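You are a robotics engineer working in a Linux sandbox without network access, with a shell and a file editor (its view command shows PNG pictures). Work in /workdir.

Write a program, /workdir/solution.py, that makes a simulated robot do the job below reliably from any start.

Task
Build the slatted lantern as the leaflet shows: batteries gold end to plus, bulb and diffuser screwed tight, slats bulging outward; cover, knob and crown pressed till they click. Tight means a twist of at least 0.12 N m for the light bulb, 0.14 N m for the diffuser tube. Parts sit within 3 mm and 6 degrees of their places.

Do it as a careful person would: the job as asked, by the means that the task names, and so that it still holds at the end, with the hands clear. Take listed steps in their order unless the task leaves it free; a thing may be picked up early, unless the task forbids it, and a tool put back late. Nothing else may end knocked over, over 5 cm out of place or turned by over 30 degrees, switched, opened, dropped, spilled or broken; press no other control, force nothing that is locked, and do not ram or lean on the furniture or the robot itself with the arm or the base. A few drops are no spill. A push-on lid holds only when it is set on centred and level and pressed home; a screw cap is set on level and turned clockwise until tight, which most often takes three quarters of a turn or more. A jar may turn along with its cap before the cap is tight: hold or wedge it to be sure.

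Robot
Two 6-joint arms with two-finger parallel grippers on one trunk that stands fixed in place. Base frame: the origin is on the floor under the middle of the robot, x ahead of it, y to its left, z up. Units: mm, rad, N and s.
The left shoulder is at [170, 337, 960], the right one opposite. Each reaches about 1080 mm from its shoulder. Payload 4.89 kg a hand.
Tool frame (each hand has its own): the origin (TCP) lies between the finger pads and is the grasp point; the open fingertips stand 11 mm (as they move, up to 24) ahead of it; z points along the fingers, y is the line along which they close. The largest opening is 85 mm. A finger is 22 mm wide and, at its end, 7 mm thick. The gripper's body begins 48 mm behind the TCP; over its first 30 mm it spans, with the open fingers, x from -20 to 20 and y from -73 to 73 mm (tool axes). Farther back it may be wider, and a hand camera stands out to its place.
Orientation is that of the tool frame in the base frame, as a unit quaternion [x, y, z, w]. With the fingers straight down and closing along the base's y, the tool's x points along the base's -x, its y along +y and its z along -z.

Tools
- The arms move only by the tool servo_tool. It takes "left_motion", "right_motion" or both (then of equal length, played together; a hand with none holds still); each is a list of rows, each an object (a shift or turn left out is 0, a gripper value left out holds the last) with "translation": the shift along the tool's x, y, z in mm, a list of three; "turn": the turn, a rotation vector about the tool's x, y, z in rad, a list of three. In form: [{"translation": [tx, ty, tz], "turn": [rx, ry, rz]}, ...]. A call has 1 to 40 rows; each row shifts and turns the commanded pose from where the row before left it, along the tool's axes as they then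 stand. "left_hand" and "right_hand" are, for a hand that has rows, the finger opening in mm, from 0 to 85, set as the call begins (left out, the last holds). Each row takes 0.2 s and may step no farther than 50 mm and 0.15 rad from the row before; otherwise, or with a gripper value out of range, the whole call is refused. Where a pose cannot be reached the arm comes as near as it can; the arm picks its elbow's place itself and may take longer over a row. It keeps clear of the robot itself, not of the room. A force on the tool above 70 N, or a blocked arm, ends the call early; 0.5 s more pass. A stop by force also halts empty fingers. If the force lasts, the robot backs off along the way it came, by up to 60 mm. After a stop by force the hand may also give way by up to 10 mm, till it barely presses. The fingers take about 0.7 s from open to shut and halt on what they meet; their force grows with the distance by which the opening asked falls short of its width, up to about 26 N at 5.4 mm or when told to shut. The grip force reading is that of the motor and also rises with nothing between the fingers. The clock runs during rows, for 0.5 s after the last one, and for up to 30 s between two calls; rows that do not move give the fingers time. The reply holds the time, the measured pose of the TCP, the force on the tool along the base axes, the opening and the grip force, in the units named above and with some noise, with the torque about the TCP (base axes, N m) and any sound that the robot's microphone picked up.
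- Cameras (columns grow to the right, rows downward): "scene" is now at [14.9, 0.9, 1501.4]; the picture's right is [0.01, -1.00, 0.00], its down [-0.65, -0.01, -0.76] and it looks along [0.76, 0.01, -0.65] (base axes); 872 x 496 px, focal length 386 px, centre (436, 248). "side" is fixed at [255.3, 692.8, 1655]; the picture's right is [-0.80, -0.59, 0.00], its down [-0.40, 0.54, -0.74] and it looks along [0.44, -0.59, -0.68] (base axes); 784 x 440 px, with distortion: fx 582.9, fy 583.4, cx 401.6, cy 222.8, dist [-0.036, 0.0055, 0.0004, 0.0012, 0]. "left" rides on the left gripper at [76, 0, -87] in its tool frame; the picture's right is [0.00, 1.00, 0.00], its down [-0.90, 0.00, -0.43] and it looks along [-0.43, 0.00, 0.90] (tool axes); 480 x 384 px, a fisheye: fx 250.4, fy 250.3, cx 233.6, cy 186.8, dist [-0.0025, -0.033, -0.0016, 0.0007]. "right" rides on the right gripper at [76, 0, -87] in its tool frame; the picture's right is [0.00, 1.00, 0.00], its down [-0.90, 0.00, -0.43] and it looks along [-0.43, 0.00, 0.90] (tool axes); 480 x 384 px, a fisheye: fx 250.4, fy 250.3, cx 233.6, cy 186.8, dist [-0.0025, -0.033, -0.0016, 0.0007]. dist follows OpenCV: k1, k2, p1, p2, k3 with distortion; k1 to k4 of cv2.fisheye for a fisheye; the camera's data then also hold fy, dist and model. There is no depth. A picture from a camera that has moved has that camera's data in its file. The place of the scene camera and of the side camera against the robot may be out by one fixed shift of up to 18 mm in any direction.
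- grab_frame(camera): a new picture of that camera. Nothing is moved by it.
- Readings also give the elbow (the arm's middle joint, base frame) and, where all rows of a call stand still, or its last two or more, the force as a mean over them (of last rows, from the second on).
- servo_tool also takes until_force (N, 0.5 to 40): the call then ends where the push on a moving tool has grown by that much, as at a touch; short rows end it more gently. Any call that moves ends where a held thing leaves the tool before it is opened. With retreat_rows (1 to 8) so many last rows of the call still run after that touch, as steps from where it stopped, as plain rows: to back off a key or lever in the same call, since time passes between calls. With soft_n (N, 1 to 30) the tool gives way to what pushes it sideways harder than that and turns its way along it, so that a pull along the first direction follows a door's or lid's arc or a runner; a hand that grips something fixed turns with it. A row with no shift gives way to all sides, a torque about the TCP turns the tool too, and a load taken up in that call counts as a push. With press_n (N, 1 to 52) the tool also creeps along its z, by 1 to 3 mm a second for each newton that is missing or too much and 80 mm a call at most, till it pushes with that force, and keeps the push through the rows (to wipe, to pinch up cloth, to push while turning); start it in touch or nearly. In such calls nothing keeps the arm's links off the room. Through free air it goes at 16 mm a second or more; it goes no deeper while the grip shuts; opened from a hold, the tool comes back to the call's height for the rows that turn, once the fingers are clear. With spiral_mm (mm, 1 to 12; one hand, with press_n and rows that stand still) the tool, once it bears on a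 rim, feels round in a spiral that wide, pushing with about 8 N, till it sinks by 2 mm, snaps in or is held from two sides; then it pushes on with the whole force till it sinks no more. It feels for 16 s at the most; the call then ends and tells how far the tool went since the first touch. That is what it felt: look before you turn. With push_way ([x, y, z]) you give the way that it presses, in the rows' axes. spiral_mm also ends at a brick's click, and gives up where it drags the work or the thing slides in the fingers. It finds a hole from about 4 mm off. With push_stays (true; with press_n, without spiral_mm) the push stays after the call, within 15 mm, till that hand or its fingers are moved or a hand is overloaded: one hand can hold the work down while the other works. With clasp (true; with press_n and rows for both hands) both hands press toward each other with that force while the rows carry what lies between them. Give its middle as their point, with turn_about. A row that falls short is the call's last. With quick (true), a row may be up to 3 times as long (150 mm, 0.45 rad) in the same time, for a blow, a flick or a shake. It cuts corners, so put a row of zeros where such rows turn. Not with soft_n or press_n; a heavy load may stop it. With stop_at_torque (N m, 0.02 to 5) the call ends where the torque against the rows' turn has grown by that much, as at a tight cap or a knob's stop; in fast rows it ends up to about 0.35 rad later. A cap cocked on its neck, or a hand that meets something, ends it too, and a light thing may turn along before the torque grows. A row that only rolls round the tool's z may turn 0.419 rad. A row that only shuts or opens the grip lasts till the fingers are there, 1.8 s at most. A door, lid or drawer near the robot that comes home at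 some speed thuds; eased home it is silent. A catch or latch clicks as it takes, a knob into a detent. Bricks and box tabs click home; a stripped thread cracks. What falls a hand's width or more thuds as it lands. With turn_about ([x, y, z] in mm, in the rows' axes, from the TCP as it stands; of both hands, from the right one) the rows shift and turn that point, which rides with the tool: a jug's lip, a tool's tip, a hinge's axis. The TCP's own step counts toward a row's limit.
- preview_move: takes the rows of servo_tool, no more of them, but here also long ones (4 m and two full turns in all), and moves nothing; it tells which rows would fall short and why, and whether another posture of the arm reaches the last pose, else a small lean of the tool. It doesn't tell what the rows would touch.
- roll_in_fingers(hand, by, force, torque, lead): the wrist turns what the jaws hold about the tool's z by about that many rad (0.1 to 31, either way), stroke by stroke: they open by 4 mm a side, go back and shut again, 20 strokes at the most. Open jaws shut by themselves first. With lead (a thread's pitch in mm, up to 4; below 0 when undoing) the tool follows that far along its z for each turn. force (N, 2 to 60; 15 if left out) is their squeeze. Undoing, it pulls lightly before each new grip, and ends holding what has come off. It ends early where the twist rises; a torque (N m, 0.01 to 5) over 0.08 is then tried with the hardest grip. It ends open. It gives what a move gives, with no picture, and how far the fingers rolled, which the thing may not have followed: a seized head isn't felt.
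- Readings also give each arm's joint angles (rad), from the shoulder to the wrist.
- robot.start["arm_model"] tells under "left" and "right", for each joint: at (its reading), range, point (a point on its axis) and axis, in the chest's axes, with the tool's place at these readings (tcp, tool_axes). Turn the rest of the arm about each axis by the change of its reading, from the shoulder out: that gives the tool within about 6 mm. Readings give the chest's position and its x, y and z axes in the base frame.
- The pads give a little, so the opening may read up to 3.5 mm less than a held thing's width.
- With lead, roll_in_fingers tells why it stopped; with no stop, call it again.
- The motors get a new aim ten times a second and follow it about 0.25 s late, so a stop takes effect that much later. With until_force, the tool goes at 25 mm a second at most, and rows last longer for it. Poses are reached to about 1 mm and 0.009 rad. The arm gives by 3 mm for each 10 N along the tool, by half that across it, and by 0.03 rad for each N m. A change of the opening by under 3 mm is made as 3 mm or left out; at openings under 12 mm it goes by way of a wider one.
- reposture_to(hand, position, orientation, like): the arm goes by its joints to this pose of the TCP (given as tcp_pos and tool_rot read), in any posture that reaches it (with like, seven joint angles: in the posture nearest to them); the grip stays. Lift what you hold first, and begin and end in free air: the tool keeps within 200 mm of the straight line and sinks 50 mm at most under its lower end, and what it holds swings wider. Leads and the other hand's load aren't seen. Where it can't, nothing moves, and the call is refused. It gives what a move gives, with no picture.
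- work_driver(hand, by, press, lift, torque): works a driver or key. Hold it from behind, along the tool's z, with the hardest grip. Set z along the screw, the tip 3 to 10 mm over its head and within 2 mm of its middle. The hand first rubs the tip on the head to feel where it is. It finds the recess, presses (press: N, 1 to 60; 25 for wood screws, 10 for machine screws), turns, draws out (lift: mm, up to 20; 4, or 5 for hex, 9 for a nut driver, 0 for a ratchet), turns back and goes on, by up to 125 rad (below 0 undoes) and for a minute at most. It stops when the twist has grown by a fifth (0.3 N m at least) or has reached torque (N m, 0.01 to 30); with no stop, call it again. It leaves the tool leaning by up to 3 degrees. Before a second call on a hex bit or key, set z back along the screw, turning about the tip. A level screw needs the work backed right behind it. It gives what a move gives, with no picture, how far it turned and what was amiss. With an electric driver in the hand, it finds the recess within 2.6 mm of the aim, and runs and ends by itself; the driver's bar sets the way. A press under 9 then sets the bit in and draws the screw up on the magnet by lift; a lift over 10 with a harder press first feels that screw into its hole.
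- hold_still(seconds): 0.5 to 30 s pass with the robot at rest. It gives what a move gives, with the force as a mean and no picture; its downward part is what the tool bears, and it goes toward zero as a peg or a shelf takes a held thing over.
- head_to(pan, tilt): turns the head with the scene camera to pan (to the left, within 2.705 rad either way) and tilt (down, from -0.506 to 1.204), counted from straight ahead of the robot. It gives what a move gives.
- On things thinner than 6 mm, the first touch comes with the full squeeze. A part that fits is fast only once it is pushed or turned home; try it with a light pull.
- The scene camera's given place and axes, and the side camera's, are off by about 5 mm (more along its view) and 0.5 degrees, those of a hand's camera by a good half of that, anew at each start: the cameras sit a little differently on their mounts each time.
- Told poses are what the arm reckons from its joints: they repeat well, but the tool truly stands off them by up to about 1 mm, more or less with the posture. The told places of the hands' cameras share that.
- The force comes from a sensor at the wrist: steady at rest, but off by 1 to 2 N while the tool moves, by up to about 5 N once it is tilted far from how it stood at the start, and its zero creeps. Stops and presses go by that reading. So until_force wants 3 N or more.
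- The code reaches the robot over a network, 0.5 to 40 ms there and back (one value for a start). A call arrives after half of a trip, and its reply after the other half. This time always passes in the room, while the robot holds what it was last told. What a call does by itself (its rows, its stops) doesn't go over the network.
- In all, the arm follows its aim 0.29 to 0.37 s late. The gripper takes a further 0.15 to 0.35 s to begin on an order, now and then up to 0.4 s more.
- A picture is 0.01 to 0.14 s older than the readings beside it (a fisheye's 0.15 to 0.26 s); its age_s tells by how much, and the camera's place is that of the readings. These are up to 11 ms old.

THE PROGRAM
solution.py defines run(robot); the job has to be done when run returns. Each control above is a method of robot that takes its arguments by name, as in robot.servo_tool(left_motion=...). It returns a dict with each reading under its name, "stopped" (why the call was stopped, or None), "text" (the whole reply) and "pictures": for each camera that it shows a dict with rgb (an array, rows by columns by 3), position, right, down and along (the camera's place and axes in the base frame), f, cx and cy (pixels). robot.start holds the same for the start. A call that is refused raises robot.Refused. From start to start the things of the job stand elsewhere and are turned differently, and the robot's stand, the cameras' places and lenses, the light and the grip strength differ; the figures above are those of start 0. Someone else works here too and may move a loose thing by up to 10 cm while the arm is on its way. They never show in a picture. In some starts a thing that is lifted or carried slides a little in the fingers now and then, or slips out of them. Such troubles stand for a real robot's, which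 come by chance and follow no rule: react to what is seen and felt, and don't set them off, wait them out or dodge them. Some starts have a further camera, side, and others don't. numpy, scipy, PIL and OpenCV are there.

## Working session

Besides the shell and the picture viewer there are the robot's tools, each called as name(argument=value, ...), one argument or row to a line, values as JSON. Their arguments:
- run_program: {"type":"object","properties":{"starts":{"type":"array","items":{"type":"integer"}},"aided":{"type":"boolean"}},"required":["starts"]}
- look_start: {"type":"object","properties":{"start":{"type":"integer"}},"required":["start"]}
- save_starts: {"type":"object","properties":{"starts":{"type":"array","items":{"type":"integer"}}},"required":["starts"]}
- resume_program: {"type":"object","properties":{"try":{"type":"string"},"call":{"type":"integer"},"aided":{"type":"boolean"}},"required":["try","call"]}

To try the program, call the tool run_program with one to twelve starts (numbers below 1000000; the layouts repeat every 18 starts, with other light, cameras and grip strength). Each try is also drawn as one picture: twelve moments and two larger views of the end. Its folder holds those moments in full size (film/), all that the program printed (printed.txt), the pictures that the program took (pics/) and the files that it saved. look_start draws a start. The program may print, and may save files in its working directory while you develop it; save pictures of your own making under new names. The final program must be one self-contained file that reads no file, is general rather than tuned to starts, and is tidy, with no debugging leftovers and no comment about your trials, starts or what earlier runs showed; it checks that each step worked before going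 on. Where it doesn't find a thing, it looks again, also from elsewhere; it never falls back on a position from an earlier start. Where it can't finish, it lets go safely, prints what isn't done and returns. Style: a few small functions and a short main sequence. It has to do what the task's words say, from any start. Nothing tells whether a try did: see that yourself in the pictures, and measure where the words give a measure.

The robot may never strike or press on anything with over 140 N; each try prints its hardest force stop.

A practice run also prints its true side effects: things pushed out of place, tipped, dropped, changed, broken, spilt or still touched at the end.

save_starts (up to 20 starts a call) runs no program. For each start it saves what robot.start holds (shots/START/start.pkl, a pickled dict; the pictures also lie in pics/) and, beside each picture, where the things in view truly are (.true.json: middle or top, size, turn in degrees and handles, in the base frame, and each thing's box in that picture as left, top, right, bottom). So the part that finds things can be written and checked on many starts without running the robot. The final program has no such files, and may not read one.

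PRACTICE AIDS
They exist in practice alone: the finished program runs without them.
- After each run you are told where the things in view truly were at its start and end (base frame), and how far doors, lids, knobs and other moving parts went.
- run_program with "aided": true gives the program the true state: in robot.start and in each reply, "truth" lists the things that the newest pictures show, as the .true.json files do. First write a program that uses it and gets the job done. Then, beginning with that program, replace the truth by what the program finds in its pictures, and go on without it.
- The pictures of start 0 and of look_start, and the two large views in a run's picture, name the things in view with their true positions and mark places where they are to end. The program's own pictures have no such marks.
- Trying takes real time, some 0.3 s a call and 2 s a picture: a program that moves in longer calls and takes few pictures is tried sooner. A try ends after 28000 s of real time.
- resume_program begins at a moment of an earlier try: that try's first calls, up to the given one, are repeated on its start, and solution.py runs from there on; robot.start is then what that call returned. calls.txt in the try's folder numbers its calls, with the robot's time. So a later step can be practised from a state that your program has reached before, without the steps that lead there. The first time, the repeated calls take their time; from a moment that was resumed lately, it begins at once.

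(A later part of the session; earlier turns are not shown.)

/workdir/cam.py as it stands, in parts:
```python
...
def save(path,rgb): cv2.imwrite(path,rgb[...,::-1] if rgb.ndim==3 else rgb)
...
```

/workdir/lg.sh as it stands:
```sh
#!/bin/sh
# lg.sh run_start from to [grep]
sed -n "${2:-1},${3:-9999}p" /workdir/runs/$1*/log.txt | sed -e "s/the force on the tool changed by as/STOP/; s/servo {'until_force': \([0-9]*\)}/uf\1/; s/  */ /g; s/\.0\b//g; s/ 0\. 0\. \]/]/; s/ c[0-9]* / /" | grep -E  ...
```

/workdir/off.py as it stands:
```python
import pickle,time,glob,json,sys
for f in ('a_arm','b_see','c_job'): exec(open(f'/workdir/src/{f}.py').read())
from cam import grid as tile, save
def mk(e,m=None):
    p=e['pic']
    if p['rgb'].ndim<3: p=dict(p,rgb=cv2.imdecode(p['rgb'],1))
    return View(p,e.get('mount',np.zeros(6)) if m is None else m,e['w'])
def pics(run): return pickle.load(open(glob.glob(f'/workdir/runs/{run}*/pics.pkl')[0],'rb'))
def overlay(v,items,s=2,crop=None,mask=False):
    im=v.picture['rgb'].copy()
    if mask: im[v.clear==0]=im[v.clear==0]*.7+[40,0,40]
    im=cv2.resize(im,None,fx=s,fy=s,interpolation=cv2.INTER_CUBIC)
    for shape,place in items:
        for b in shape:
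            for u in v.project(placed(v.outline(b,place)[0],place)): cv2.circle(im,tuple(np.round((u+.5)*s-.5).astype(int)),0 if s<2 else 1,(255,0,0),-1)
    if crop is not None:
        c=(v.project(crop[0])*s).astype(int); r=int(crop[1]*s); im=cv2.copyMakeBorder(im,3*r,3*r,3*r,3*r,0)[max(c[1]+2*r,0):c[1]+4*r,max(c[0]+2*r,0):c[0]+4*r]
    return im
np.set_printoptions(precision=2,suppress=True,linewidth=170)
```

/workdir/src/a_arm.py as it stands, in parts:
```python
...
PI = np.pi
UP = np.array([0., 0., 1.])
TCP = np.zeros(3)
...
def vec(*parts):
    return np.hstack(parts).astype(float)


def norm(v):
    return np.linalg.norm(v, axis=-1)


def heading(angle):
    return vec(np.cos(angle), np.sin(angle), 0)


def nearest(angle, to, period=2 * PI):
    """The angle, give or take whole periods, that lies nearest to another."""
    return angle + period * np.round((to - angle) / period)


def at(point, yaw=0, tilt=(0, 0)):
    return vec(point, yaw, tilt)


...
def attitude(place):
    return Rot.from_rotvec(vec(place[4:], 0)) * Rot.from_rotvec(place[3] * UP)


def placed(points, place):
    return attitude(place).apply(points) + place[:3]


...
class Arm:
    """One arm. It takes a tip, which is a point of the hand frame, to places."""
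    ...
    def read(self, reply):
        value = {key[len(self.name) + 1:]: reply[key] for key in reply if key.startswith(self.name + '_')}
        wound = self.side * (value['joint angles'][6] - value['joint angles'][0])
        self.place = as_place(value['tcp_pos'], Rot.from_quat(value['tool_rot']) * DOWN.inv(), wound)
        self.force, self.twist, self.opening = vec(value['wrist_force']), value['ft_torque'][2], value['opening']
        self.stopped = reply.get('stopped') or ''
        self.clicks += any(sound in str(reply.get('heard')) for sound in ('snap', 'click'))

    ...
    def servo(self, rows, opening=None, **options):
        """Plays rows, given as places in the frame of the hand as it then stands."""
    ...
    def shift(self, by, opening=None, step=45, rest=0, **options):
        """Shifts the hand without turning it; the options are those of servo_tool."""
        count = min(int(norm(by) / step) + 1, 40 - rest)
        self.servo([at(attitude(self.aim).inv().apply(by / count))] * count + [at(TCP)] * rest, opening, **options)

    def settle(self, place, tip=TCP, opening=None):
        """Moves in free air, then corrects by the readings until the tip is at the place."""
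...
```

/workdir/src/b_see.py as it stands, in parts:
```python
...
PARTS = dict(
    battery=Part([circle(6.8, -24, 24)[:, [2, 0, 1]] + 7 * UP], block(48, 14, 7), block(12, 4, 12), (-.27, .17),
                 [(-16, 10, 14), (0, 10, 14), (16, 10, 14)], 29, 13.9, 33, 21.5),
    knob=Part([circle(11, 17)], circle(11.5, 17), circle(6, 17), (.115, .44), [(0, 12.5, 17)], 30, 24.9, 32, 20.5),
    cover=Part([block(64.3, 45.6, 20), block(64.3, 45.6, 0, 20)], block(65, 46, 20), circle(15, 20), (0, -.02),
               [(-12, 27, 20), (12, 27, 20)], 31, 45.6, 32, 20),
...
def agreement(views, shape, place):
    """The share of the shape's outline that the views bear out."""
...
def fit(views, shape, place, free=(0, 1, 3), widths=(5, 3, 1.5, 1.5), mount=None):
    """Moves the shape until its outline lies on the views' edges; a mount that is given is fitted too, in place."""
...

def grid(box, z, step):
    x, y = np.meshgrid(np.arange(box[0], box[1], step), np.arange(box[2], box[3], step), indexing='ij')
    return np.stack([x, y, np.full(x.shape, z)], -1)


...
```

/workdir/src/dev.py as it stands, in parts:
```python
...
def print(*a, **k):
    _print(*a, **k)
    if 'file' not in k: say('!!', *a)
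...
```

```bash
cd /workdir && ./lg.sh 013_start3 1 999 'calib|sunk|!!|DONE|servo|roll|press|survey|OOR' | head -60; echo; ./lg.sh 013_start3 | grep -n "DONE fit_tube"
```

```text
[23s p6] calibrated left [918.79 50.41 739.93 -0.05] [ 1.57 1.57 2.2 -0.41 0.27 -0.13]
[31s p9] survey pale slat[830 288 744] pale slat[933 332 744] pale slat[827 205 744] pale slat[934 372 744] pale slat[931 288 744] dark slat[832 337 744] dark slat[829 24
[56s p16] calibrated right [919.16 50.1 739.45 -0.05] [ 1.25 2.33 0.81 -0.08 0.2 0.09]
[64s p19] survey battery[ 828 -315 743] battery[ 778 -315 743] knob[ 780 -131 743] cover[ 829 -206 743] ring[ 842 -131 743] bulb[ 909 -131 743] tube[ 984 -136 743] crown[
[87s p21] DONE draw_near
[143s p26] pressed 16 off -1.9
[143s p26] DONE fit_battery
[203s p31] pressed 16 off -1.7
[203s p31] DONE fit_battery
[259s p36] sunk 10.2
[274s p36] pressed 16 off 0.8
[287s p36] pressed 26 off -0.4
[287s p36] DONE fit_cap knob
[342s p41] sunk 10.5
[352s p41] pressed 16 off 0.8
[365s p41] pressed 26 off -0.7
[365s p41] DONE fit_cap cover
[389s p43] DONE draw_near
[446s p48] sunk 18.6
[448s p48] DONE fit_ring
[521s p53] sunk 7.2
[527s p53] servo {'press_n': 6} [796.9 48.7 851.2] F [-2.4 -1.5 3.8] Tz 0.01 w 34.6 
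[602s p53] roll_ {'hand': 'right', 'by': 16, 'force': 20, 'torque': 0.17, 'lead': 2.8} [796.4 49.1 846.7] F [ 0.3 -0.4 1.1] Tz -0.01 w 50.9 the twist at the wrist rose to
[606s p53] servo {'stop_at_torque': 0.21000000000000002} [796.5 49.1 846.9] F [ 0.2 -0.6 1. ] Tz -0.22 w 34.6 the torque grew by the amount asked; 
[623s p53] pressed 4 off -2.3
[623s p53] DONE fit_bulb
[670s p58] sunk 18.2
[745s p58] roll_ {'hand': 'right', 'by': 16, 'force': 20, 'torque': 0.19, 'lead': 3} [796.3 46.7 890. ] F [ 0.4 -0.9 0.7] Tz -0.02 w 69.1 the twist at the wrist rose to t
[749s p58] servo {'stop_at_torque': 0.23} [796.3 46.4 890.1] F [ 0. -1.1 0.7] Tz -0.21 w 56 the torque grew by the amount asked; 
[766s p58] pressed 4 off -2
[766s p58] DONE fit_tube
[817s p63] sunk 15.4
[820s p63] DONE fit_slat pale 0
[872s p68] sunk 16
[874s p68] DONE fit_slat pale 5.026548245743669
[879s p69] !! fit_slat: the slat is not where it was seen
[889s p72] survey pale slat[933 333 743] pale slat[931 289 743] dark slat[927 201 743] dark slat[832 338 743] dark slat[929 245 743] pale slat[934 372 743] dark slat[828 
[892s p73] !! fit_slat: the slat is not where it was seen
[901s p76] survey pale slat[933 333 743] dark slat[927 200 743] dark slat[833 337 743] pale slat[931 289 743] dark slat[929 244 743] pale slat[935 372 743] dark slat[829 
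[904s p77] !! fit_slat: the slat is not where it was seen
[913s p80] survey pale slat[933 333 743] pale slat[931 289 743] dark slat[833 338 743] dark slat[929 245 743] dark slat[927 200 743] pale slat[935 372 743] dark slat[828 
[1251s p85] !! fit_slat: the slat does not go onto its mount
[1275s p85] !! Not done: the slat does not go onto its mount. Missing: ['crown', 'slat']

96:[766s p58] DONE fit_tube
```

```bash
cd /workdir && ./lg.sh 013_start5 1 999 'calib|sunk|!!|DONE|servo|roll|press|survey|OOR|uf' | grep -v 'DONE fit_slat' | head -90
```

```text
[21s p6] calibrated left [755.93 -6.62 739.89 3.14] [-0.7 -0. 2.84 0.41 0.05 -0.3 ]
[29s p9] survey pale slat[755 230 744] pale slat[846 326 744] pale slat[850 287 744] pale slat[854 243 744] pale slat[762 147 744] dark slat[751 278 744] dark slat[759 18
[53s p16] calibrated right [756.03 -5.88 739.77 -3.14] [-1.44 0.15 1.03 0.08 0.46 0.7 ]
[61s p19] survey battery[ 778 -363 744] battery[ 729 -363 744] knob[ 729 -180 744] cover[ 735 -267 744] ring[ 793 -179 744] bulb[ 860 -180 744] tube[ 934 -185 744] crown[
[83s p21] DONE draw_near
[131s p26] uf5 [828.9 -24.5 794. ] F [0.1 0.5 0.3] Tz 0.01 w 13.6 STOP 
[139s p26] uf16 [829.4 -24.1 797.8] F [-1.3 -0.3 11. ] Tz 0 w 0 snap 
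[140s p26] pressed 16 off -1.8
[140s p26] DONE fit_battery
[187s p31] uf5 [846.6 -23.1 795.5] F [1.1 1.3 1.1] Tz 0.01 w 13.6 STOP 
[201s p31] uf16 [846.8 -23. 797.9] F [-0.6 -0.6 10.7] Tz 0 w 0 snap 
[202s p31] pressed 16 off -1.7
[202s p31] DONE fit_battery
[242s p36] uf4 [831.5 54.5 799.2] F [-0.7 0.8 0.3] Tz -0.01 w 24.8 STOP 
[252s p36] uf4 [831.4 53.9 799.7] F [-0.2 0.6 1.1] Tz 0.01 w 24.8 STOP 
[261s p36] uf4 [831.5 54.7 799.5] F [-0.5 0.6 0.5] Tz 0.01 w 24.8 STOP 
[272s p36] sunk 10.4
[286s p36] uf16 [831.4 54.8 802.1] F [-0.3 0.1 2.3] Tz 0.02 w 0 STOP 
[287s p36] pressed 16 off 0.5
[300s p36] uf26 [831.3 53.9 801. ] F [-5.1 -2.2 21.6] Tz 0.03 w 0 snap 
[301s p36] pressed 26 off -0.6
[301s p36] DONE fit_cap knob
[342s p41] uf4 [837.5 -24. 792.4] F [-0.2 -0.1 1.6] Tz 0.01 w 45.5 STOP 
[342s p41] sunk 10.4
[351s p41] pressed 16 off 0.2
[363s p41] uf26 [837.4 -23. 803.3] F [-5.9 0.3 22. ] Tz 0.04 w 0 snap 
[364s p41] pressed 26 off -0.8
[364s p41] DONE fit_cap cover
[383s p43] DONE draw_near
[418s p48] uf4 [726.8 -4.6 813.9] F [-0.4 0.2 1.6] Tz 0.02 w 46.9 STOP 
[418s p48] sunk 17.7
[421s p48] DONE fit_ring
[463s p53] uf4 [728.6 -4.9 860.8] F [-0.7 0.2 1.4] Tz 0.04 w 34.6 STOP 
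[471s p53] uf4 [727.9 -4.6 860.1] F [-0.9 0.1 0.4] Tz 0.01 w 34.6 STOP 
[476s p53] uf4 [728.6 -4.6 860.8] F [-0.6 0.5 1.6] Tz 0.01 w 34.6 STOP 
[486s p53] uf4 [728. -4.7 860.1] F [-0.9 -0.4 1.4] Tz 0.01 w 34.6 STOP 
[496s p53] uf4 [726.9 -4.8 854.3] F [-0.8 0.9 0.7] Tz 0.01 w 34.6 STOP 
[496s p53] sunk 7.8
[502s p53] servo {'press_n': 6} [726.6 -4.3 852.1] F [0.1 2. 5.8] Tz 0.05 w 34.6 
[576s p53] roll_ {'hand': 'right', 'by': 16, 'force': 20, 'torque': 0.17, 'lead': 2.8} [726.1 -4.4 847.2] F [-0.6 0.2 0.6] Tz -0.01 w 50.8 the twist at the wrist rose to 
[579s p53] servo {'stop_at_torque': 0.21000000000000002} [726. -4.3 847.4] F [-0.5 0.9 0.6] Tz -0.23 w 33.9 the torque grew by the amount asked; 
[594s p53] uf4 [728.1 -5. 878.2] F [-0.8 0.6 1.8] Tz 0.01 w 0 STOP 
[595s p53] pressed 4 off -1.9
[595s p53] DONE fit_bulb
[638s p58] uf4 [726. -4.3 896.4] F [-4.1 -1.1 2. ] Tz 0.03 w 55.6 STOP 
[638s p58] sunk 17.4
[702s p58] roll_ {'hand': 'right', 'by': 16, 'force': 20, 'torque': 0.19, 'lead': 3} [726.2 -4.1 888.7] F [-0.3 0. 0.5] Tz 0.01 w 69.6 the twist at the wrist rose to the 
[705s p58] servo {'stop_at_torque': 0.23} [726.2 -4. 888.9] F [-0.2 0.8 0.6] Tz -0.24 w 55.6 the torque grew by the amount asked; 
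[718s p58] pressed 4 off -1.6
[718s p58] DONE fit_tube
[755s p64] !! fit_slat: the base had moved
[769s p64] uf5 [755. 230.2 886.6] F [ 0.1 -0.6 1. ] Tz -0.03 w 4.9 STOP 
[778s p67] survey pale slat[755 229 744] pale slat[846 327 744] pale slat[763 142 744] pale slat[854 239 744] dark slat[759 186 744] pale slat[850 283 744] dark slat[746 
[821s p72] sunk 15.9
[872s p77] sunk 15.9
[913s p82] sunk 16
[966s p87] sunk 16.2
[1014s p92] sunk 16
[1060s p97] uf4 [778.6 -11.3 888.5] F [ 0.1 -0.4 -0.5] Tz -0.04 w 4.9 STOP 
[1060s p97] sunk 16
[1099s p102] sunk 16.2
[1148s p107] sunk 15.8
[1194s p112] sunk 16.2
[1242s p117] sunk 16.2
[1295s p122] uf5 [726.2 -4.7 943.8] F [0.5 0.3 1.6] Tz 0.02 w 30.1 STOP 
[1309s p122] uf16 [725.4 -3.9 957.8] F [-1.3 0.8 2.7] Tz 0.04 w 0 STOP snap 
[1310s p122] pressed 16 off 0.7
[1310s p122] DONE fit_crown
```

```bash
cd /workdir && ./lg.sh 013_start3 96 999 | grep -v survey | head -48; ./lg.sh 013_start5 | grep -A8 -B8 'had moved'
```

```text
[766s p58] DONE fit_tube
[774s p59] part slat [830.88 286.14 743.93 -0.14 -0.01 0. ] 0.80 true [820, 290, 816] y178 t1
[777s p60] part slat [830.49 289.81 743.93 -0.06 0.02 0. ] 0.81 true [820, 290, 816] y178 t1
[788s p61] in hand [-0. -2.19 1.01] 0.79 mine [830.41 287.24 743.94] true [820, 288, 816] y177 t0
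[798s p62] base [793.77 46.81] -0.1429 0.95
[806s p63] in hand [ 0.67 1.08 -0.76] 0.84 mine [845.73 39.29 785.34] true [856, 38, 857] y-8 t0
[806s p63] base [793.8 46.89] -0.144 0.96
[817s p63] uf4 [846.5 38.9 888.4] F [0.7 0.8 1.3] Tz 0 w 4.8 STOP 
[817s p63] sunk 15.4
[820s p63] DONE fit_slat pale 0
[827s p64] part slat [827.31 198.56 743.93 -0.03 -0.06 0. ] 0.84 true [817, 204, 815] y178 t4
[834s p65] part slat [827.05 200.48 743.93 -0.01 -0.05 0. ] 0.84 true [817, 204, 815] y178 t4
[845s p66] in hand [-0.1 -2.08 1.38] 0.81 mine [827.11 206.19 744.01] true [817, 207, 816] y179 t0
[853s p67] base [793.42 47.29] -0.1452 0.95
[861s p68] in hand [-1.79 -4.49 3.23] 0.74 mine [802.65 -4.36 785.31] true [804, -14, 857] y-80 t1
[861s p68] base [794.12 46.74] -0.1447 0.95
[872s p68] sunk 16
[874s p68] DONE fit_slat pale 5.026548245743669
[879s p69] !! fit_slat: the slat is not where it was seen
[892s p73] !! fit_slat: the slat is not where it was seen
[904s p77] !! fit_slat: the slat is not where it was seen
[916s p81] part slat [910.93 333.48 743.45 3.03 -0.01 0. ] 0.58 true [922, 333, 815] y177 t0
[928s p82] part slat [910.47 335.25 743.45 3.06] 0.57 true [922, 333, 815] y177 t0
[939s p83] in hand [-2.36 3.49 -0.49] 0.83 mine [910.39 334.57 743.55] true [922, 334, 815] y175 t0
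[952s p84] base [793.93 46.63] -0.1428 0.93
[956s p85] in hand [-2.02 2.57 -0.71] 0.60 mine [816.73 93.44 785.66] true [823, 105, 857] y-116 t0
[956s p85] base [794.04 47.07] -0.1452 0.93
[963s p85] uf4 [817.8 93.9 904.2] F [-0.1 0. 0.2] Tz 0 w 4.8 STOP 
[972s p85] uf4 [819.4 92.8 904. ] F [-0.3 0.4 0.7] Tz 0 w 4.8 STOP 
[978s p85] uf4 [818.5 95.4 904. ] F [-0.3 0.1 0.9] Tz 0 w 4.8 STOP 
[987s p85] uf4 [817.3 94.5 904. ] F [0.2 0. 0.5] Tz 0.01 w 4.8 STOP 
[996s p85] uf4 [815.1 94.9 904. ] F [-0.4 -0.2 0.6] Tz 0.02 w 4.8 STOP 
[1002s p85] uf4 [817.4 92.8 904. ] F [0. 0.2 0.7] Tz 0 w 4.8 STOP 
[1007s p85] uf4 [817.4 91.7 903.9] F [-0.1 0.2 0.8] Tz 0 w 4.8 STOP 
[1014s p85] uf4 [820.9 94.5 904.2] F [ 0. -0.1 0.7] Tz -0.01 w 4.8 STOP 
[1024s p85] uf4 [819.4 94.6 904. ] F [-0.2 -0.3 0.7] Tz 0.01 w 4.8 STOP 
[1028s p85] uf4 [818.7 96.3 903.9] F [-0.4 0.1 0.3] Tz 0.01 w 4.8 STOP 
[1038s p85] uf4 [816.6 95.9 904. ] F [0.1 0. 0.8] Tz -0.01 w 4.8 STOP 
[1047s p85] uf4 [815.8 95.7 904.1] F [ 0. -0.1 0.5] Tz -0.02 w 4.8 STOP 
[1056s p85] uf4 [814.9 95. 904. ] F [0.2 0.1 0.8] Tz 0 w 4.8 STOP 
[1066s p85] uf4 [814.9 94. 903.8] F [-0.2 -0.1 0.2] Tz 0 w 4.8 STOP 
[1071s p85] uf4 [814.6 92.1 903.9] F [0.2 0.1 1. ] Tz 0 w 4.8 STOP 
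[1075s p85] uf4 [815.7 91.3 904.1] F [ 0. -0.1 0.5] Tz 0 w 4.8 STOP 
[1085s p85] uf4 [816.9 90.2 903.9] F [0.2 0.3 1.1] Tz -0.01 w 4.8 STOP 
[1094s p85] uf4 [819.1 91.4 904.1] F [ 0. -0.2 0.8] Tz 0 w 4.8 STOP 
[1103s p85] uf4 [820.2 92.4 903.9] F [0.2 0. 0.5] Tz 0 w 4.8 STOP 
[1113s p85] uf4 [821.9 94.2 904.1] F [0. 0.8 0.8] Tz 0.01 w 4.8 STOP 
[1122s p85] uf4 [822.3 96. 904.1] F [ 0.3 -0.1 0.5] Tz -0.01 w 4.8 STOP 
[638s p58] sunk 17.4
[702s p58] roll_ {'hand': 'right', 'by': 16, 'force': 20, 'torque': 0.19, 'lead': 3} [726.2 -4.1 888.7] F [-0.3 0. 0.5] Tz 0.01 w 69.6 the twist at the wrist rose to the 
[705s p58] servo {'stop_at_torque': 0.23} [726.2 -4. 888.9] F [-0.2 0.8 0.6] Tz -0.24 w 55.6 the torque grew by the amount asked; 
[718s p58] pressed 4 off -1.6
[718s p58] DONE fit_tube
[725s p59] part slat [754.81 233.24 743.89 0.09 0.03 0. ] 0.89 true [744, 231, 816] y-175 t1
[732s p60] part slat [754.69 231.12 743.89 0.06 0.01 0. ] 0.89 true [744, 231, 816] y-175 t1
[739s p61] in hand [-0.29 -0.22 0.24] 0.78 mine [754.76 230.7 743.9 ] true [744, 230, 816] y-177 t1
[755s p64] !! fit_slat: the base had moved
[769s p64] uf5 [755. 230.2 886.6] F [ 0.1 -0.6 1. ] Tz -0.03 w 4.9 STOP 
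[778s p67] survey pale slat[755 229 744] pale slat[846 327 744] pale slat[763 142 744] pale slat[854 239 744] dark slat[759 186 744] pale slat[850 283 744] dark slat[746 
[782s p68] part slat [755. 229.04 743.77 0.07 -0. 0. ] 0.89 true [744, 229, 815] y-175 t0
[784s p69] part slat [755.16 228.78 743.77 0.06 -0. 0. ] 0.89 true [744, 229, 815] y-175 t0
[794s p70] in hand [-1.94 1.14 -0. ] 0.81 mine [755.16 229.26 743.78] true [744, 229, 816] y-177 t0
[803s p71] base [726.06 -4.84] 3.0233 0.96
[810s p72] in hand [-1.13 -7.24 3.79] 0.80 mine [764.53 -40.26 786.18] true [773, -47, 858] y-43 t0
[810s p72] base [725.81 -4.92] 3.0219 0.94
```

```bash
cd /workdir && cat > t8.py <<'EOF'
from off import *
ims=[]
for run,ks in (('013_start3',(69,73,77,82)),('013_start5',(63,64)),('013_start1',(70,118))):
    P=pics(run)
    for k in ks:
        v=mk(P[k]); ims.append(v.picture['rgb'])
        print(run,k,P[k]['place'],P[k]['caller'])
save(tile(ims,4),'a.png')
EOF
grep -n "def grid\|def save" -A6 cam.py; python3 t8.py
```

```text
24:def save(path,rgb): cv2.imwrite(path,rgb[...,::-1] if rgb.ndim==3 else rgb)
25:def grid(ims,n):
26-    h=max(i.shape[0] for i in ims); w=max(i.shape[1] for i in ims); m=(len(ims)+n-1)//n
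27-    G=np.zeros((h*m,w*n,3),np.uint8)
28-    for k,i in enumerate(ims):
29-        if i.ndim==2: i=np.dstack([i]*3)
30-        G[k//n*h:k//n*h+i.shape[0],k%n*w:k%n*w+i.shape[1]]=i
31-    return G
013_start3 69 [933.9  372.9  963.1   -0.05  -0.01   0.01] pick
013_start3 73 [934.3  371.1  965.2   -0.03   0.    -0.01] pick
013_start3 77 [935.1  371.7  965.1   -0.03   0.     0.  ] pick
013_start3 82 [911.3  333.5  923.6    3.03  -0.    -0.  ] pick
013_start5 63 [ 664.7   131.3  1104.7     0.     -0.     -0.25] overview
013_start5 64 [ 704.7    20.5  1105.6     0.     -0.     -0.25] overview
013_start1 70 [690.5  104.2  965.4    0.02   0.     0.  ] pick
013_start1 118 [699.9  -39.4  915.9   -0.06  -0.    -0.01] bringTraceback (most recent call last):
  File "/workdir/t8.py", line 8, in <module>
    save(tile(ims,4),'a.png')
    ~~~~^^^^^^^^^^^^^^^^^^^^^
  File "/workdir/cam.py", line 24, in save
    def save(path,rgb): cv2.imwrite(path,rgb[...,::-1] if rgb.ndim==3 else rgb)
                                                          ^^^^^^^^
AttributeError: 'str' object has no attribute 'ndim'
```

```bash
cd /workdir && cat > t8.py <<'EOF'
from off import *
ims=[]
for run,ks in (('013_start3',(69,82)),('013_start5',(62,)),('013_start1',(70,118,34))):
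    P=pics(run)
    for k in ks:
        v=mk(P[k]); ims.append(v.picture['rgb'])
save('v/a.png',tile(ims,3))
EOF
python3 t8.py
```

```text
(no output)
```

View /workdir/v/a.png

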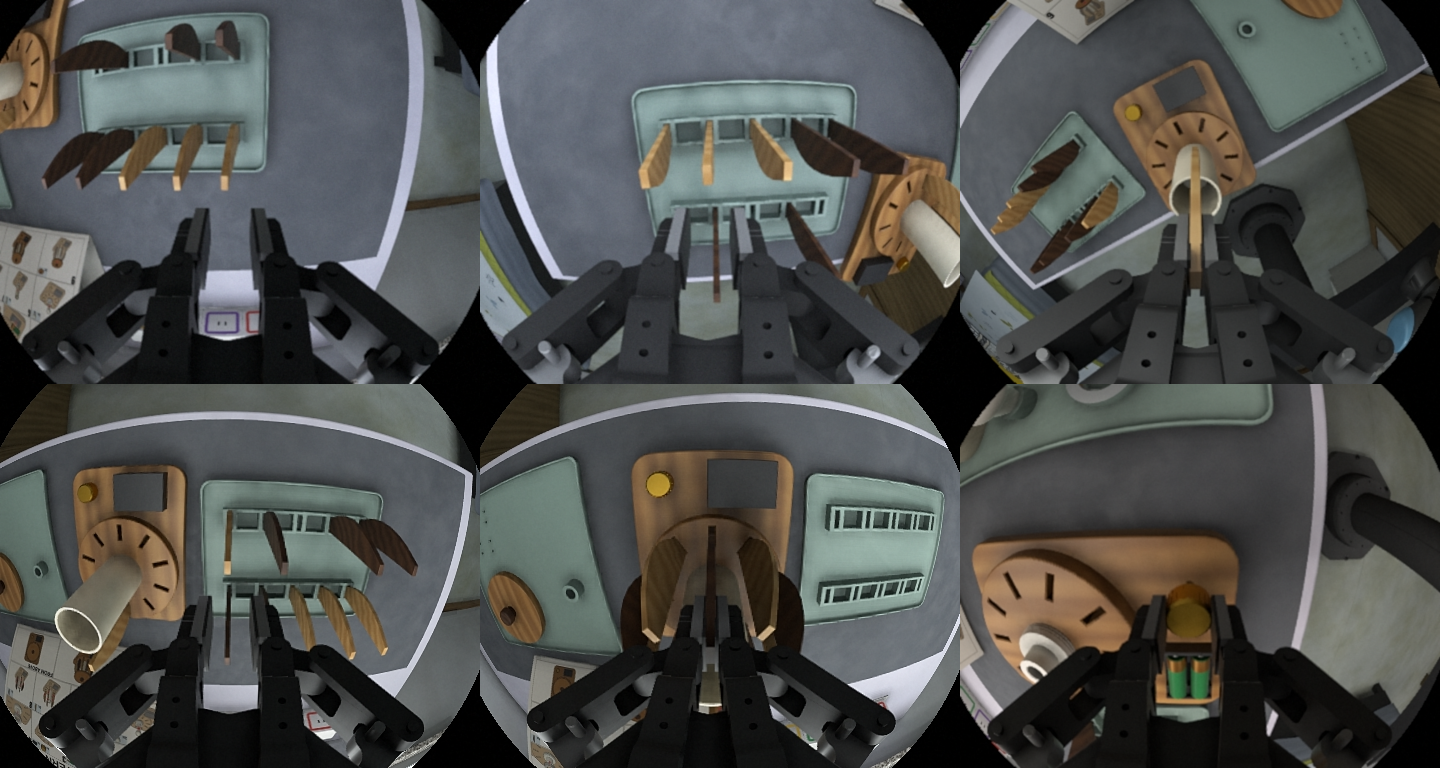

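```bash
cd /workdir
sed -n '148,153p' runs/013_start1/calls.txt | cut -c1-150
cat > e1.py <<'EOF'

np.set_printoptions(precision=1, suppress=True, linewidth=200)
def run(robot):
    out = open('log.txt', 'w')
    robot.start.setdefault('arm_model', dict(right=dict(point=[[60, -420, 0]])))
    arm = Arm(robot, 'right'); arm.shift(1*UP, rest=2); arm.aim = arm.place
    goal = at((646.3, -86.4, 803.1), arm.place[3])
    def wiggle(r, n, dz):
        path = [TCP] + [r * heading(k * PI / 3) - k * dz * UP for k in range(1, n)] + [-n * dz * UP]
        return [at(attitude(arm.aim).inv().apply(b - a)) for a, b in zip(path, path[1:])]
    S = dict(A=lambda: arm.shift(-8 * UP, step=.5, until_force=4), B=lambda: arm.shift(-8 * UP, step=.5, until_force=8),
             C=lambda: arm.shift(-8 * UP, step=.5, until_force=8, soft_n=2), D=lambda: arm.servo(wiggle(.6, 24, 1 / 3), until_force=8))
    for name, f in S.items():
        res = []
        for o in ((0, 0), (.7, 0), (-.7, 0), (0, .7), (0, -.7), (1.3, 0), (-1.3, 0), (0, 1.3), (0, -1.3)):
            arm.settle(goal + at((*o, 1.5)))
            f(); p = arm.place[:3] - goal[:3]
            res.append(f'{o}->{p}{"S" if arm.stopped else ""}')
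            arm.shift((2 - p[2]) * UP, step=4)
        T = robot.grab_frame(camera='right').get('truth', [])
        print(name, *res, arm.opening, [(t['centre'], t['tilt']) for t in T if 'knob' in t['name'] or 'base' in t['name']], file=out, flush=True)
EOF
cat src/a_arm.py src/b_see.py e1.py > solution.py
```

```text
148 218.1 s servo_tool
149 219.3 s servo_tool
150 219.4 s grab_frame
151 220.7 s servo_tool
152 222.0 s servo_tool
153 223.2 s servo_tool
```

resume_program(
  try="013_start1",
  call=149,
  aided=true,
)

```text
start 1: the program ran to its end; ended at 587 s after 223 calls; force stops 0; side effects: sl knob is still touched; picture: runs/014_start1/film.png
truly, at the start (base frame, mm): lantern base middle [730.0, -42.0, 773.0], turned -94.0 degrees; pale slat middle [779.0, 277.0, 816.0], turned 180.0 degrees; dark slat middle [779.0, 147.0, 816.0], turned -180.0 degrees; pale slat middle [779.0, 235.0, 816.0], turned -180.0 degrees; dark slat middle [779.0, 103.0, 816.0], turned -180.0 degrees; pale slat middle [779.0, 191.0, 816.0], turned -180.0 degrees; dark slat middle [679.0, 277.0, 816.0], turned 180.0 degrees; pale slat middle [679.0, 189.0, 816.0], turned 180.0 degrees; dark slat middle [679.0, 235.0, 816.0], turned -180.0 degrees; pale slat middle [679.0, 103.0, 816.0], turned -180.0 degrees; dark slat middle [679.0, 145.0, 816.0], turned 180.0 degrees; reflector ring middle [693.0, -230.0, 750.0], turned -90.0 degrees; lantern battery middle [679.0, -414.0, 751.0], turned -90.0 degrees; lantern battery middle [629.0, -414.0, 751.0], turned -90.0 degrees; battery cover middle [674.0, -304.0, 754.0], turned 38.0 degrees; dimmer knob middle [630.0, -230.0, 752.0], turned -90.0 degrees
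truly, at the end (base frame, mm): lantern base middle [729.0, -41.0, 773.0], turned -94.0 degrees; pale slat middle [779.0, 277.0, 816.0], turned 180.0 degrees; dark slat middle [779.0, 147.0, 816.0], turned -180.0 degrees; pale slat middle [779.0, 235.0, 816.0], turned -180.0 degrees; dark slat middle [779.0, 103.0, 816.0], turned -180.0 degrees; pale slat middle [779.0, 191.0, 816.0], turned -180.0 degrees; dark slat middle [679.0, 277.0, 816.0], turned 180.0 degrees; pale slat middle [679.0, 189.0, 816.0], turned 180.0 degrees; dark slat middle [679.0, 235.0, 816.0], turned -180.0 degrees; pale slat middle [679.0, 103.0, 816.0], turned -180.0 degrees; dark slat middle [679.0, 145.0, 816.0], turned 180.0 degrees; reflector ring middle [693.0, -230.0, 750.0], turned -90.0 degrees; lantern battery middle [642.0, -7.0, 768.0], turned -93.0 degrees; lantern battery middle [660.0, -8.0, 768.0], turned -93.0 degrees; battery cover middle [674.0, -304.0, 754.0], turned 38.0 degrees; dimmer knob middle [646.0, -87.0, 780.0], turned 13.0 degrees
```

```bash
cd /workdir; cat runs/014_start1/log.txt | sed 's/  */ /g'
```

```text
A (0, 0)->[-0.4 0.2 -7.9] (0.7, 0)->[ 0.1 0. -1.7]S (-0.7, 0)->[-0.1 0.1 -6.3] (0, 0.7)->[-0.2 0.5 -6.7] (0, -0.7)->[ 0.3 0.1 -1.4]S (1.3, 0)->[ 0.7 0. -0.5]S (-1.3, 0)->[-0.8 0.3 -1. ]S (0, 1.3)->[-0.2 1.1 -0.6]S (0, -1.3)->[ 0.2 -1.6 0.1]S 23.9 [([730.0, -42.0, 773.0], 0), ([646.0, -88.0, 782.0], 0)]
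B (0, 0)->[-0.1 0.4 -1.8]S (0.7, 0)->[ 0.2 0. -6.7] (-0.7, 0)->[-0.4 0.3 -6.4] (0, 0.7)->[ 0.5 0.5 -1.3]S (0, -0.7)->[-0.4 -0.5 -7.1] (1.3, 0)->[ 0.1 -0.1 -6.4] (-1.3, 0)->[-0.7 -0.5 -6.3] (0, 1.3)->[0. 2.1 0. ]S (0, -1.3)->[-0.4 -0.5 -6.8] 23.9 [([729.0, -42.0, 773.0], 0), ([645.0, -87.0, 782.0], 0)]
C (0, 0)->[-0.9 -0.4 -4.6] (0.7, 0)->[ 1.4 -0.1 -0.1] (-0.7, 0)->[-0.6 0. -6.3] (0, 0.7)->[-0.6 -0.7 -2.5] (0, -0.7)->[-0.1 -0.3 -5.8] (1.3, 0)->[-0.7 0. -3.5] (-1.3, 0)->[-0.8 0.1 -6.6] (0, 1.3)->[-0.9 0. -4.3] (0, -1.3)->[-0.6 -0.7 -1.8]S 23.9 [([729.0, -42.0, 773.0], 0), ([645.0, -87.0, 783.0], 0)]
D (0, 0)->[-0.5 -0.2 -5.4] (0.7, 0)->[ 0.2 -0.2 -1.2]S (-0.7, 0)->[-0.5 0.1 -6.5] (0, 0.7)->[-0.3 0.2 -1.4]S (0, -0.7)->[-0.6 -0.7 -5.9] (1.3, 0)->[ 1.5 0. -0.1]S (-1.3, 0)->[-0.9 0. -5.6] (0, 1.3)->[-0.3 0. -6. ] (0, -1.3)->[ 0.3 -0.7 -0.7]S 23.9 [([729.0, -41.0, 773.0], 0), ([646.0, -87.0, 780.0], 1)]
```

```bash
cd /workdir
python3 - <<'EOF'
import re
p='src/b_see.py'; s=open(p).read()
s=s.replace('''def grid(box, z, step):''','''def best_fit(views, shape, starts, free=(0, 1, 3), widths=(5, 3, 1.5, 1.5)):
    """Fits the shape from several places; gives the best agreement and its place."""
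    places = [fit(views, shape, start, free, widths) for start in starts]
    return max(((agreement(views, shape, place), place) for place in places), key=lambda found: found[0])


def grid(box, z, step):''')
open(p,'w').write(s)
EOF
cat > t9.py <<'EOF'
from off import *
sh=PARTS['slat'].shape
for run in ('013_start3','013_start1','013_start5'):
    P=pics(run); out=[]
    for k,e in enumerate(P):
        if e['caller']!='pick' or e['arm']!='left' or e['held']: continue
        v=mk(e); T=min([t for t in e['truth'] if 'slat' in t['name']],key=lambda t:norm(vec(t['centre'][:2])-e['place'][:2]))
        yaw=np.radians(T['yaw'])+PI
        tp=at(vec(T['centre'][:2],744.3)+10.9*heading(yaw),yaw)
        t=time.time(); res=[]
        for d in ((2,3),(-2,-4)):
            p0=tp+at((*d,0),.04)
            starts=[p0+at((0,a,0),0,((a-b)/143,0)) for a in (-3,0,3) for b in (-8,-4,0,4,8)]
            a,p=best_fit([v],sh,starts,(0,1,3,4),(3,2,1.5))
            mid=placed((-10.9,0,71.5),p)
            res.append(f'{a:.2f} {(mid[:2]-T["centre"][:2]).round(1)} {np.degrees(nearest(p[3]-yaw,0)):.0f} {np.degrees(p[4]):.1f}/{T["tilt"]}')
        print(run[-1],k,*res,f'{(time.time()-t)/2:.1f}s',sep=' | ')
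EOF
python3 t9.py | head -40
```

```text
3 | 59 | 0.88 [-0.2 -0.8] -1 1.2/1 | 0.84 [-0.2 -0.9] -2 1.1/1 | 0.2s
3 | 60 | 0.82 [-0.4 -0.9] -1 1.1/1 | 0.87 [-0.9 -0.8] -1 1.1/1 | 0.2s
3 | 64 | 0.73 [ 2.3 -0.3] -0 -3.3/4 | 0.86 [-0.8 -0.7] 0 -3.6/4 | 0.2s
3 | 65 | 0.80 [1.5 0.2] 1 -2.6/4 | 0.84 [-1.1 -0.2] 1 -3.0/4 | 0.2s
3 | 69 | 0.89 [-0.5  0.3] -0 4.3/4 | 0.72 [-0.7 -2.5] -5 1.3/4 | 0.2s
3 | 73 | 0.83 [-0.9  0. ] -1 4.2/4 | 0.83 [-0.9  0. ] -1 4.2/4 | 0.2s
3 | 77 | 0.84 [-0.9  0.6] -1 4.5/4 | 0.79 [-0.8 -1.6] -4 2.2/4 | 0.2s
3 | 81 | 0.89 [-0.5  0.4] -1 0.3/0 | 0.91 [-0.5  0.4] -1 0.3/0 | 0.2s
3 | 82 | 0.84 [0.1 0.2] 0 0.3/0 | 0.81 [ 0.2 -0.1] -0 -0.2/0 | 0.2s
1 | 65 | 0.86 [ 0.2 -0.5] -1 0.7/1 | 0.87 [ 0.2 -0.5] -1 0.7/1 | 0.2s
1 | 66 | 0.91 [ 0.4 -0.3] -0 0.9/1 | 0.81 [-1.6 -0.2] -1 0.9/1 | 0.2s
1 | 70 | 0.89 [0.7 0. ] -0 0.3/0 | 0.90 [0.1 0.1] -0 0.4/0 | 0.2s
1 | 74 | 0.87 [0.6 0.1] 1 0.3/0 | 0.87 [ 0.6 -0.1] 0 -0.0/0 | 0.2s
1 | 75 | 0.92 [ 1.3 -0.2] 1 0.3/0 | 0.85 [-3.6 -0.5] 0 -0.0/0 | 0.2s
1 | 79 | 0.89 [-0.   0.4] 1 0.7/0 | 0.90 [-0.6 -0.4] -2 -0.5/0 | 0.2s
1 | 80 | 0.84 [-0.1 -1.3] -3 -1.0/0 | 0.84 [-0.1 -1.2] -3 -0.8/0 | 0.2s
1 | 84 | 0.76 [ 0.1 -0.7] -0 -0.4/0 | 0.77 [ 0.1 -0.8] -1 -0.6/0 | 0.2s
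1 | 85 | 0.90 [-0.3  0.3] 0 0.5/0 | 0.90 [-0.3  0.3] 0 0.4/0 | 0.2s
1 | 89 | 0.90 [-0.2  1. ] 2 0.7/0 | 0.90 [-0.2  0.2] -2 -0.6/0 | 0.2s
1 | 90 | 0.88 [0.5 0.6] 1 0.2/0 | 0.87 [0.4 0.6] 1 0.2/0 | 0.2s
1 | 94 | 0.88 [0.4 0.7] 1 0.5/0 | 0.89 [0.4 0.4] 1 0.2/0 | 0.2s
1 | 95 | 0.92 [0.6 0.4] 1 0.3/0 | 0.80 [-1.   0.4] 1 0.3/0 | 0.2s
1 | 99 | 0.82 [1.4 0.8] 0 0.3/0 | 0.84 [-0.3  0.9] 1 0.4/0 | 0.2s
1 | 100 | 0.88 [-0.2  0.6] 1 0.1/0 | 0.88 [-0.2  0.6] 1 0.1/0 | 0.2s
1 | 104 | 0.84 [2.9 0.4] 0 0.2/0 | 0.86 [0.7 0.5] -0 0.2/0 | 0.2s
1 | 105 | 0.90 [0.5 0.4] 0 0.3/0 | 0.82 [-1.1  0.4] 0 0.3/0 | 0.2s
1 | 109 | 0.87 [ 0.3 -0.1] 1 0.3/0 | 0.90 [ 0.3 -0.1] 1 0.3/0 | 0.2s
1 | 110 | 0.92 [ 0.5 -0.2] 1 0.3/0 | 0.92 [ 0.5 -0.1] 1 0.4/0 | 0.2s
1 | 114 | 0.81 [0.6 0.4] -0 0.3/0 | 0.82 [ 0.5 -0.3] -3 -0.5/0 | 0.2s
1 | 115 | 0.88 [0.4 0.6] 0 0.2/0 | 0.88 [0.4 0.6] 0 0.2/0 | 0.2s
5 | 59 | 0.86 [-0.2 -0.6] 0 1.6/1 | 0.89 [-0.3 -0.9] -1 1.2/1 | 0.2s
5 | 60 | 0.82 [ 2.1 -1.3] -2 0.5/1 | 0.66 [-0.6 -3.2] -4 -1.1/1 | 0.2s
5 | 68 | 0.86 [-0.1  0.5] 1 0.8/0 | 0.89 [-0.1 -0.5] -1 -0.3/0 | 0.2s
5 | 69 | 0.90 [-0.1 -0.4] -1 -0.0/0 | 0.90 [-0.1 -0.7] -2 -0.3/0 | 0.2s
5 | 73 | 0.84 [ 1.5 -0.4] 1 -0.1/0 | 0.90 [-0.7 -0.6] 1 -0.1/0 | 0.2s
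5 | 74 | 0.84 [0.9 0.1] 2 0.7/0 | 0.89 [-0.9 -1. ] 0 -0.1/0 | 0.2s
5 | 78 | 0.90 [ 0.  -0.3] 1 0.7/0 | 0.88 [ 0.  -1.3] -2 -0.4/0 | 0.2s
5 | 79 | 0.90 [-0.4 -1.2] -2 -0.3/0 | 0.90 [-0.4 -1.3] -2 -0.4/0 | 0.2s
5 | 83 | 0.84 [-1.1 -0.1] 1 0.9/0 | 0.88 [-1.1 -1. ] -1 -0.2/0 | 0.2s
5 | 84 | 0.81 [ 0.7 -1.1] -2 -0.5/0 | 0.89 [-0.8 -1.3] -2 -0.5/0 | 0.2s
```

```bash
cd /workdir && cat > t9.py <<'EOF'
from off import *
sh=PARTS['slat'].shape
rng=np.random.default_rng(0); R={}
for run in ('013_start3','013_start1','013_start5'):
    P=pics(run); out=[]
    for k,e in enumerate(P):
        if e['caller']!='pick' or e['arm']!='left' or e['held'] or e['place'][2]<950: continue
        v=mk(e)
        for T in e['truth']:
            d=vec(T['centre'][:2])-e['place'][:2]
            if 'slat' not in T['name'] or T['centre'][2]>820 or abs(d[0])>25 or abs(d[1])>100: continue
            yaw=np.radians(T['yaw'])+PI
            tp=at(vec(T['centre'][:2],744.3)+10.9*heading(yaw),yaw)
            for _ in range(2):
                p0=tp+at((*rng.uniform(-3,3,2),0),.04)
                starts=[p0+at((0,a,0),0,((a-b)/143,0)) for a in (0,) for b in (-8,-4,0,4,8)]
                a,p=best_fit([v],sh,starts,(0,1,3,4),(4,3,1.5,1.5))
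                mid=placed((-10.9,0,71.5),p)
                R.setdefault((int(round(abs(d[1])/43)),T['name']),[]).append((a,*(mid[:2]-T['centre'][:2]),np.degrees(nearest(p[3]-yaw,0))))
for k in sorted(R):
    r=np.array(R[k]); print(k,len(r),'min a',r[:,0].min().round(2),'mean',r.mean(0),'sd',r.std(0),'max',abs(r).max(0))
EOF
python3 t9.py
```

```text
(0, 'dark slat') 20 min a 0.75 mean [ 0.85  0.71 -0.01  0.33] sd [0.04 1.14 0.62 1.15] max [0.9  2.92 1.34 2.28]
(0, 'pale slat') 36 min a 0.76 mean [ 0.86 -0.29 -0.26 -0.19] sd [0.04 0.48 0.65 1.27] max [0.91 1.07 1.86 5.22]
(1, 'dark slat') 36 min a 0.8 mean [ 0.86 -0.06 -0.36 -0.22] sd [0.03 0.47 0.46 1.77] max [0.91 1.4  1.24 2.85]
(1, 'pale slat') 18 min a 0.84 mean [ 0.87 -0.46 -0.02 -1.11] sd [0.01 0.53 0.29 0.82] max [0.9  1.53 0.52 2.32]
(2, 'dark slat') 22 min a 0.73 mean [ 0.8  -0.7  -0.08 -0.91] sd [0.03 0.56 0.94 2.45] max [0.86 1.78 1.57 4.1 ]
(2, 'pale slat') 18 min a 0.78 mean [ 0.82 -0.66  0.12 -1.63] sd [0.02 0.47 0.53 0.61] max [0.87 1.42 0.87 2.71]
```

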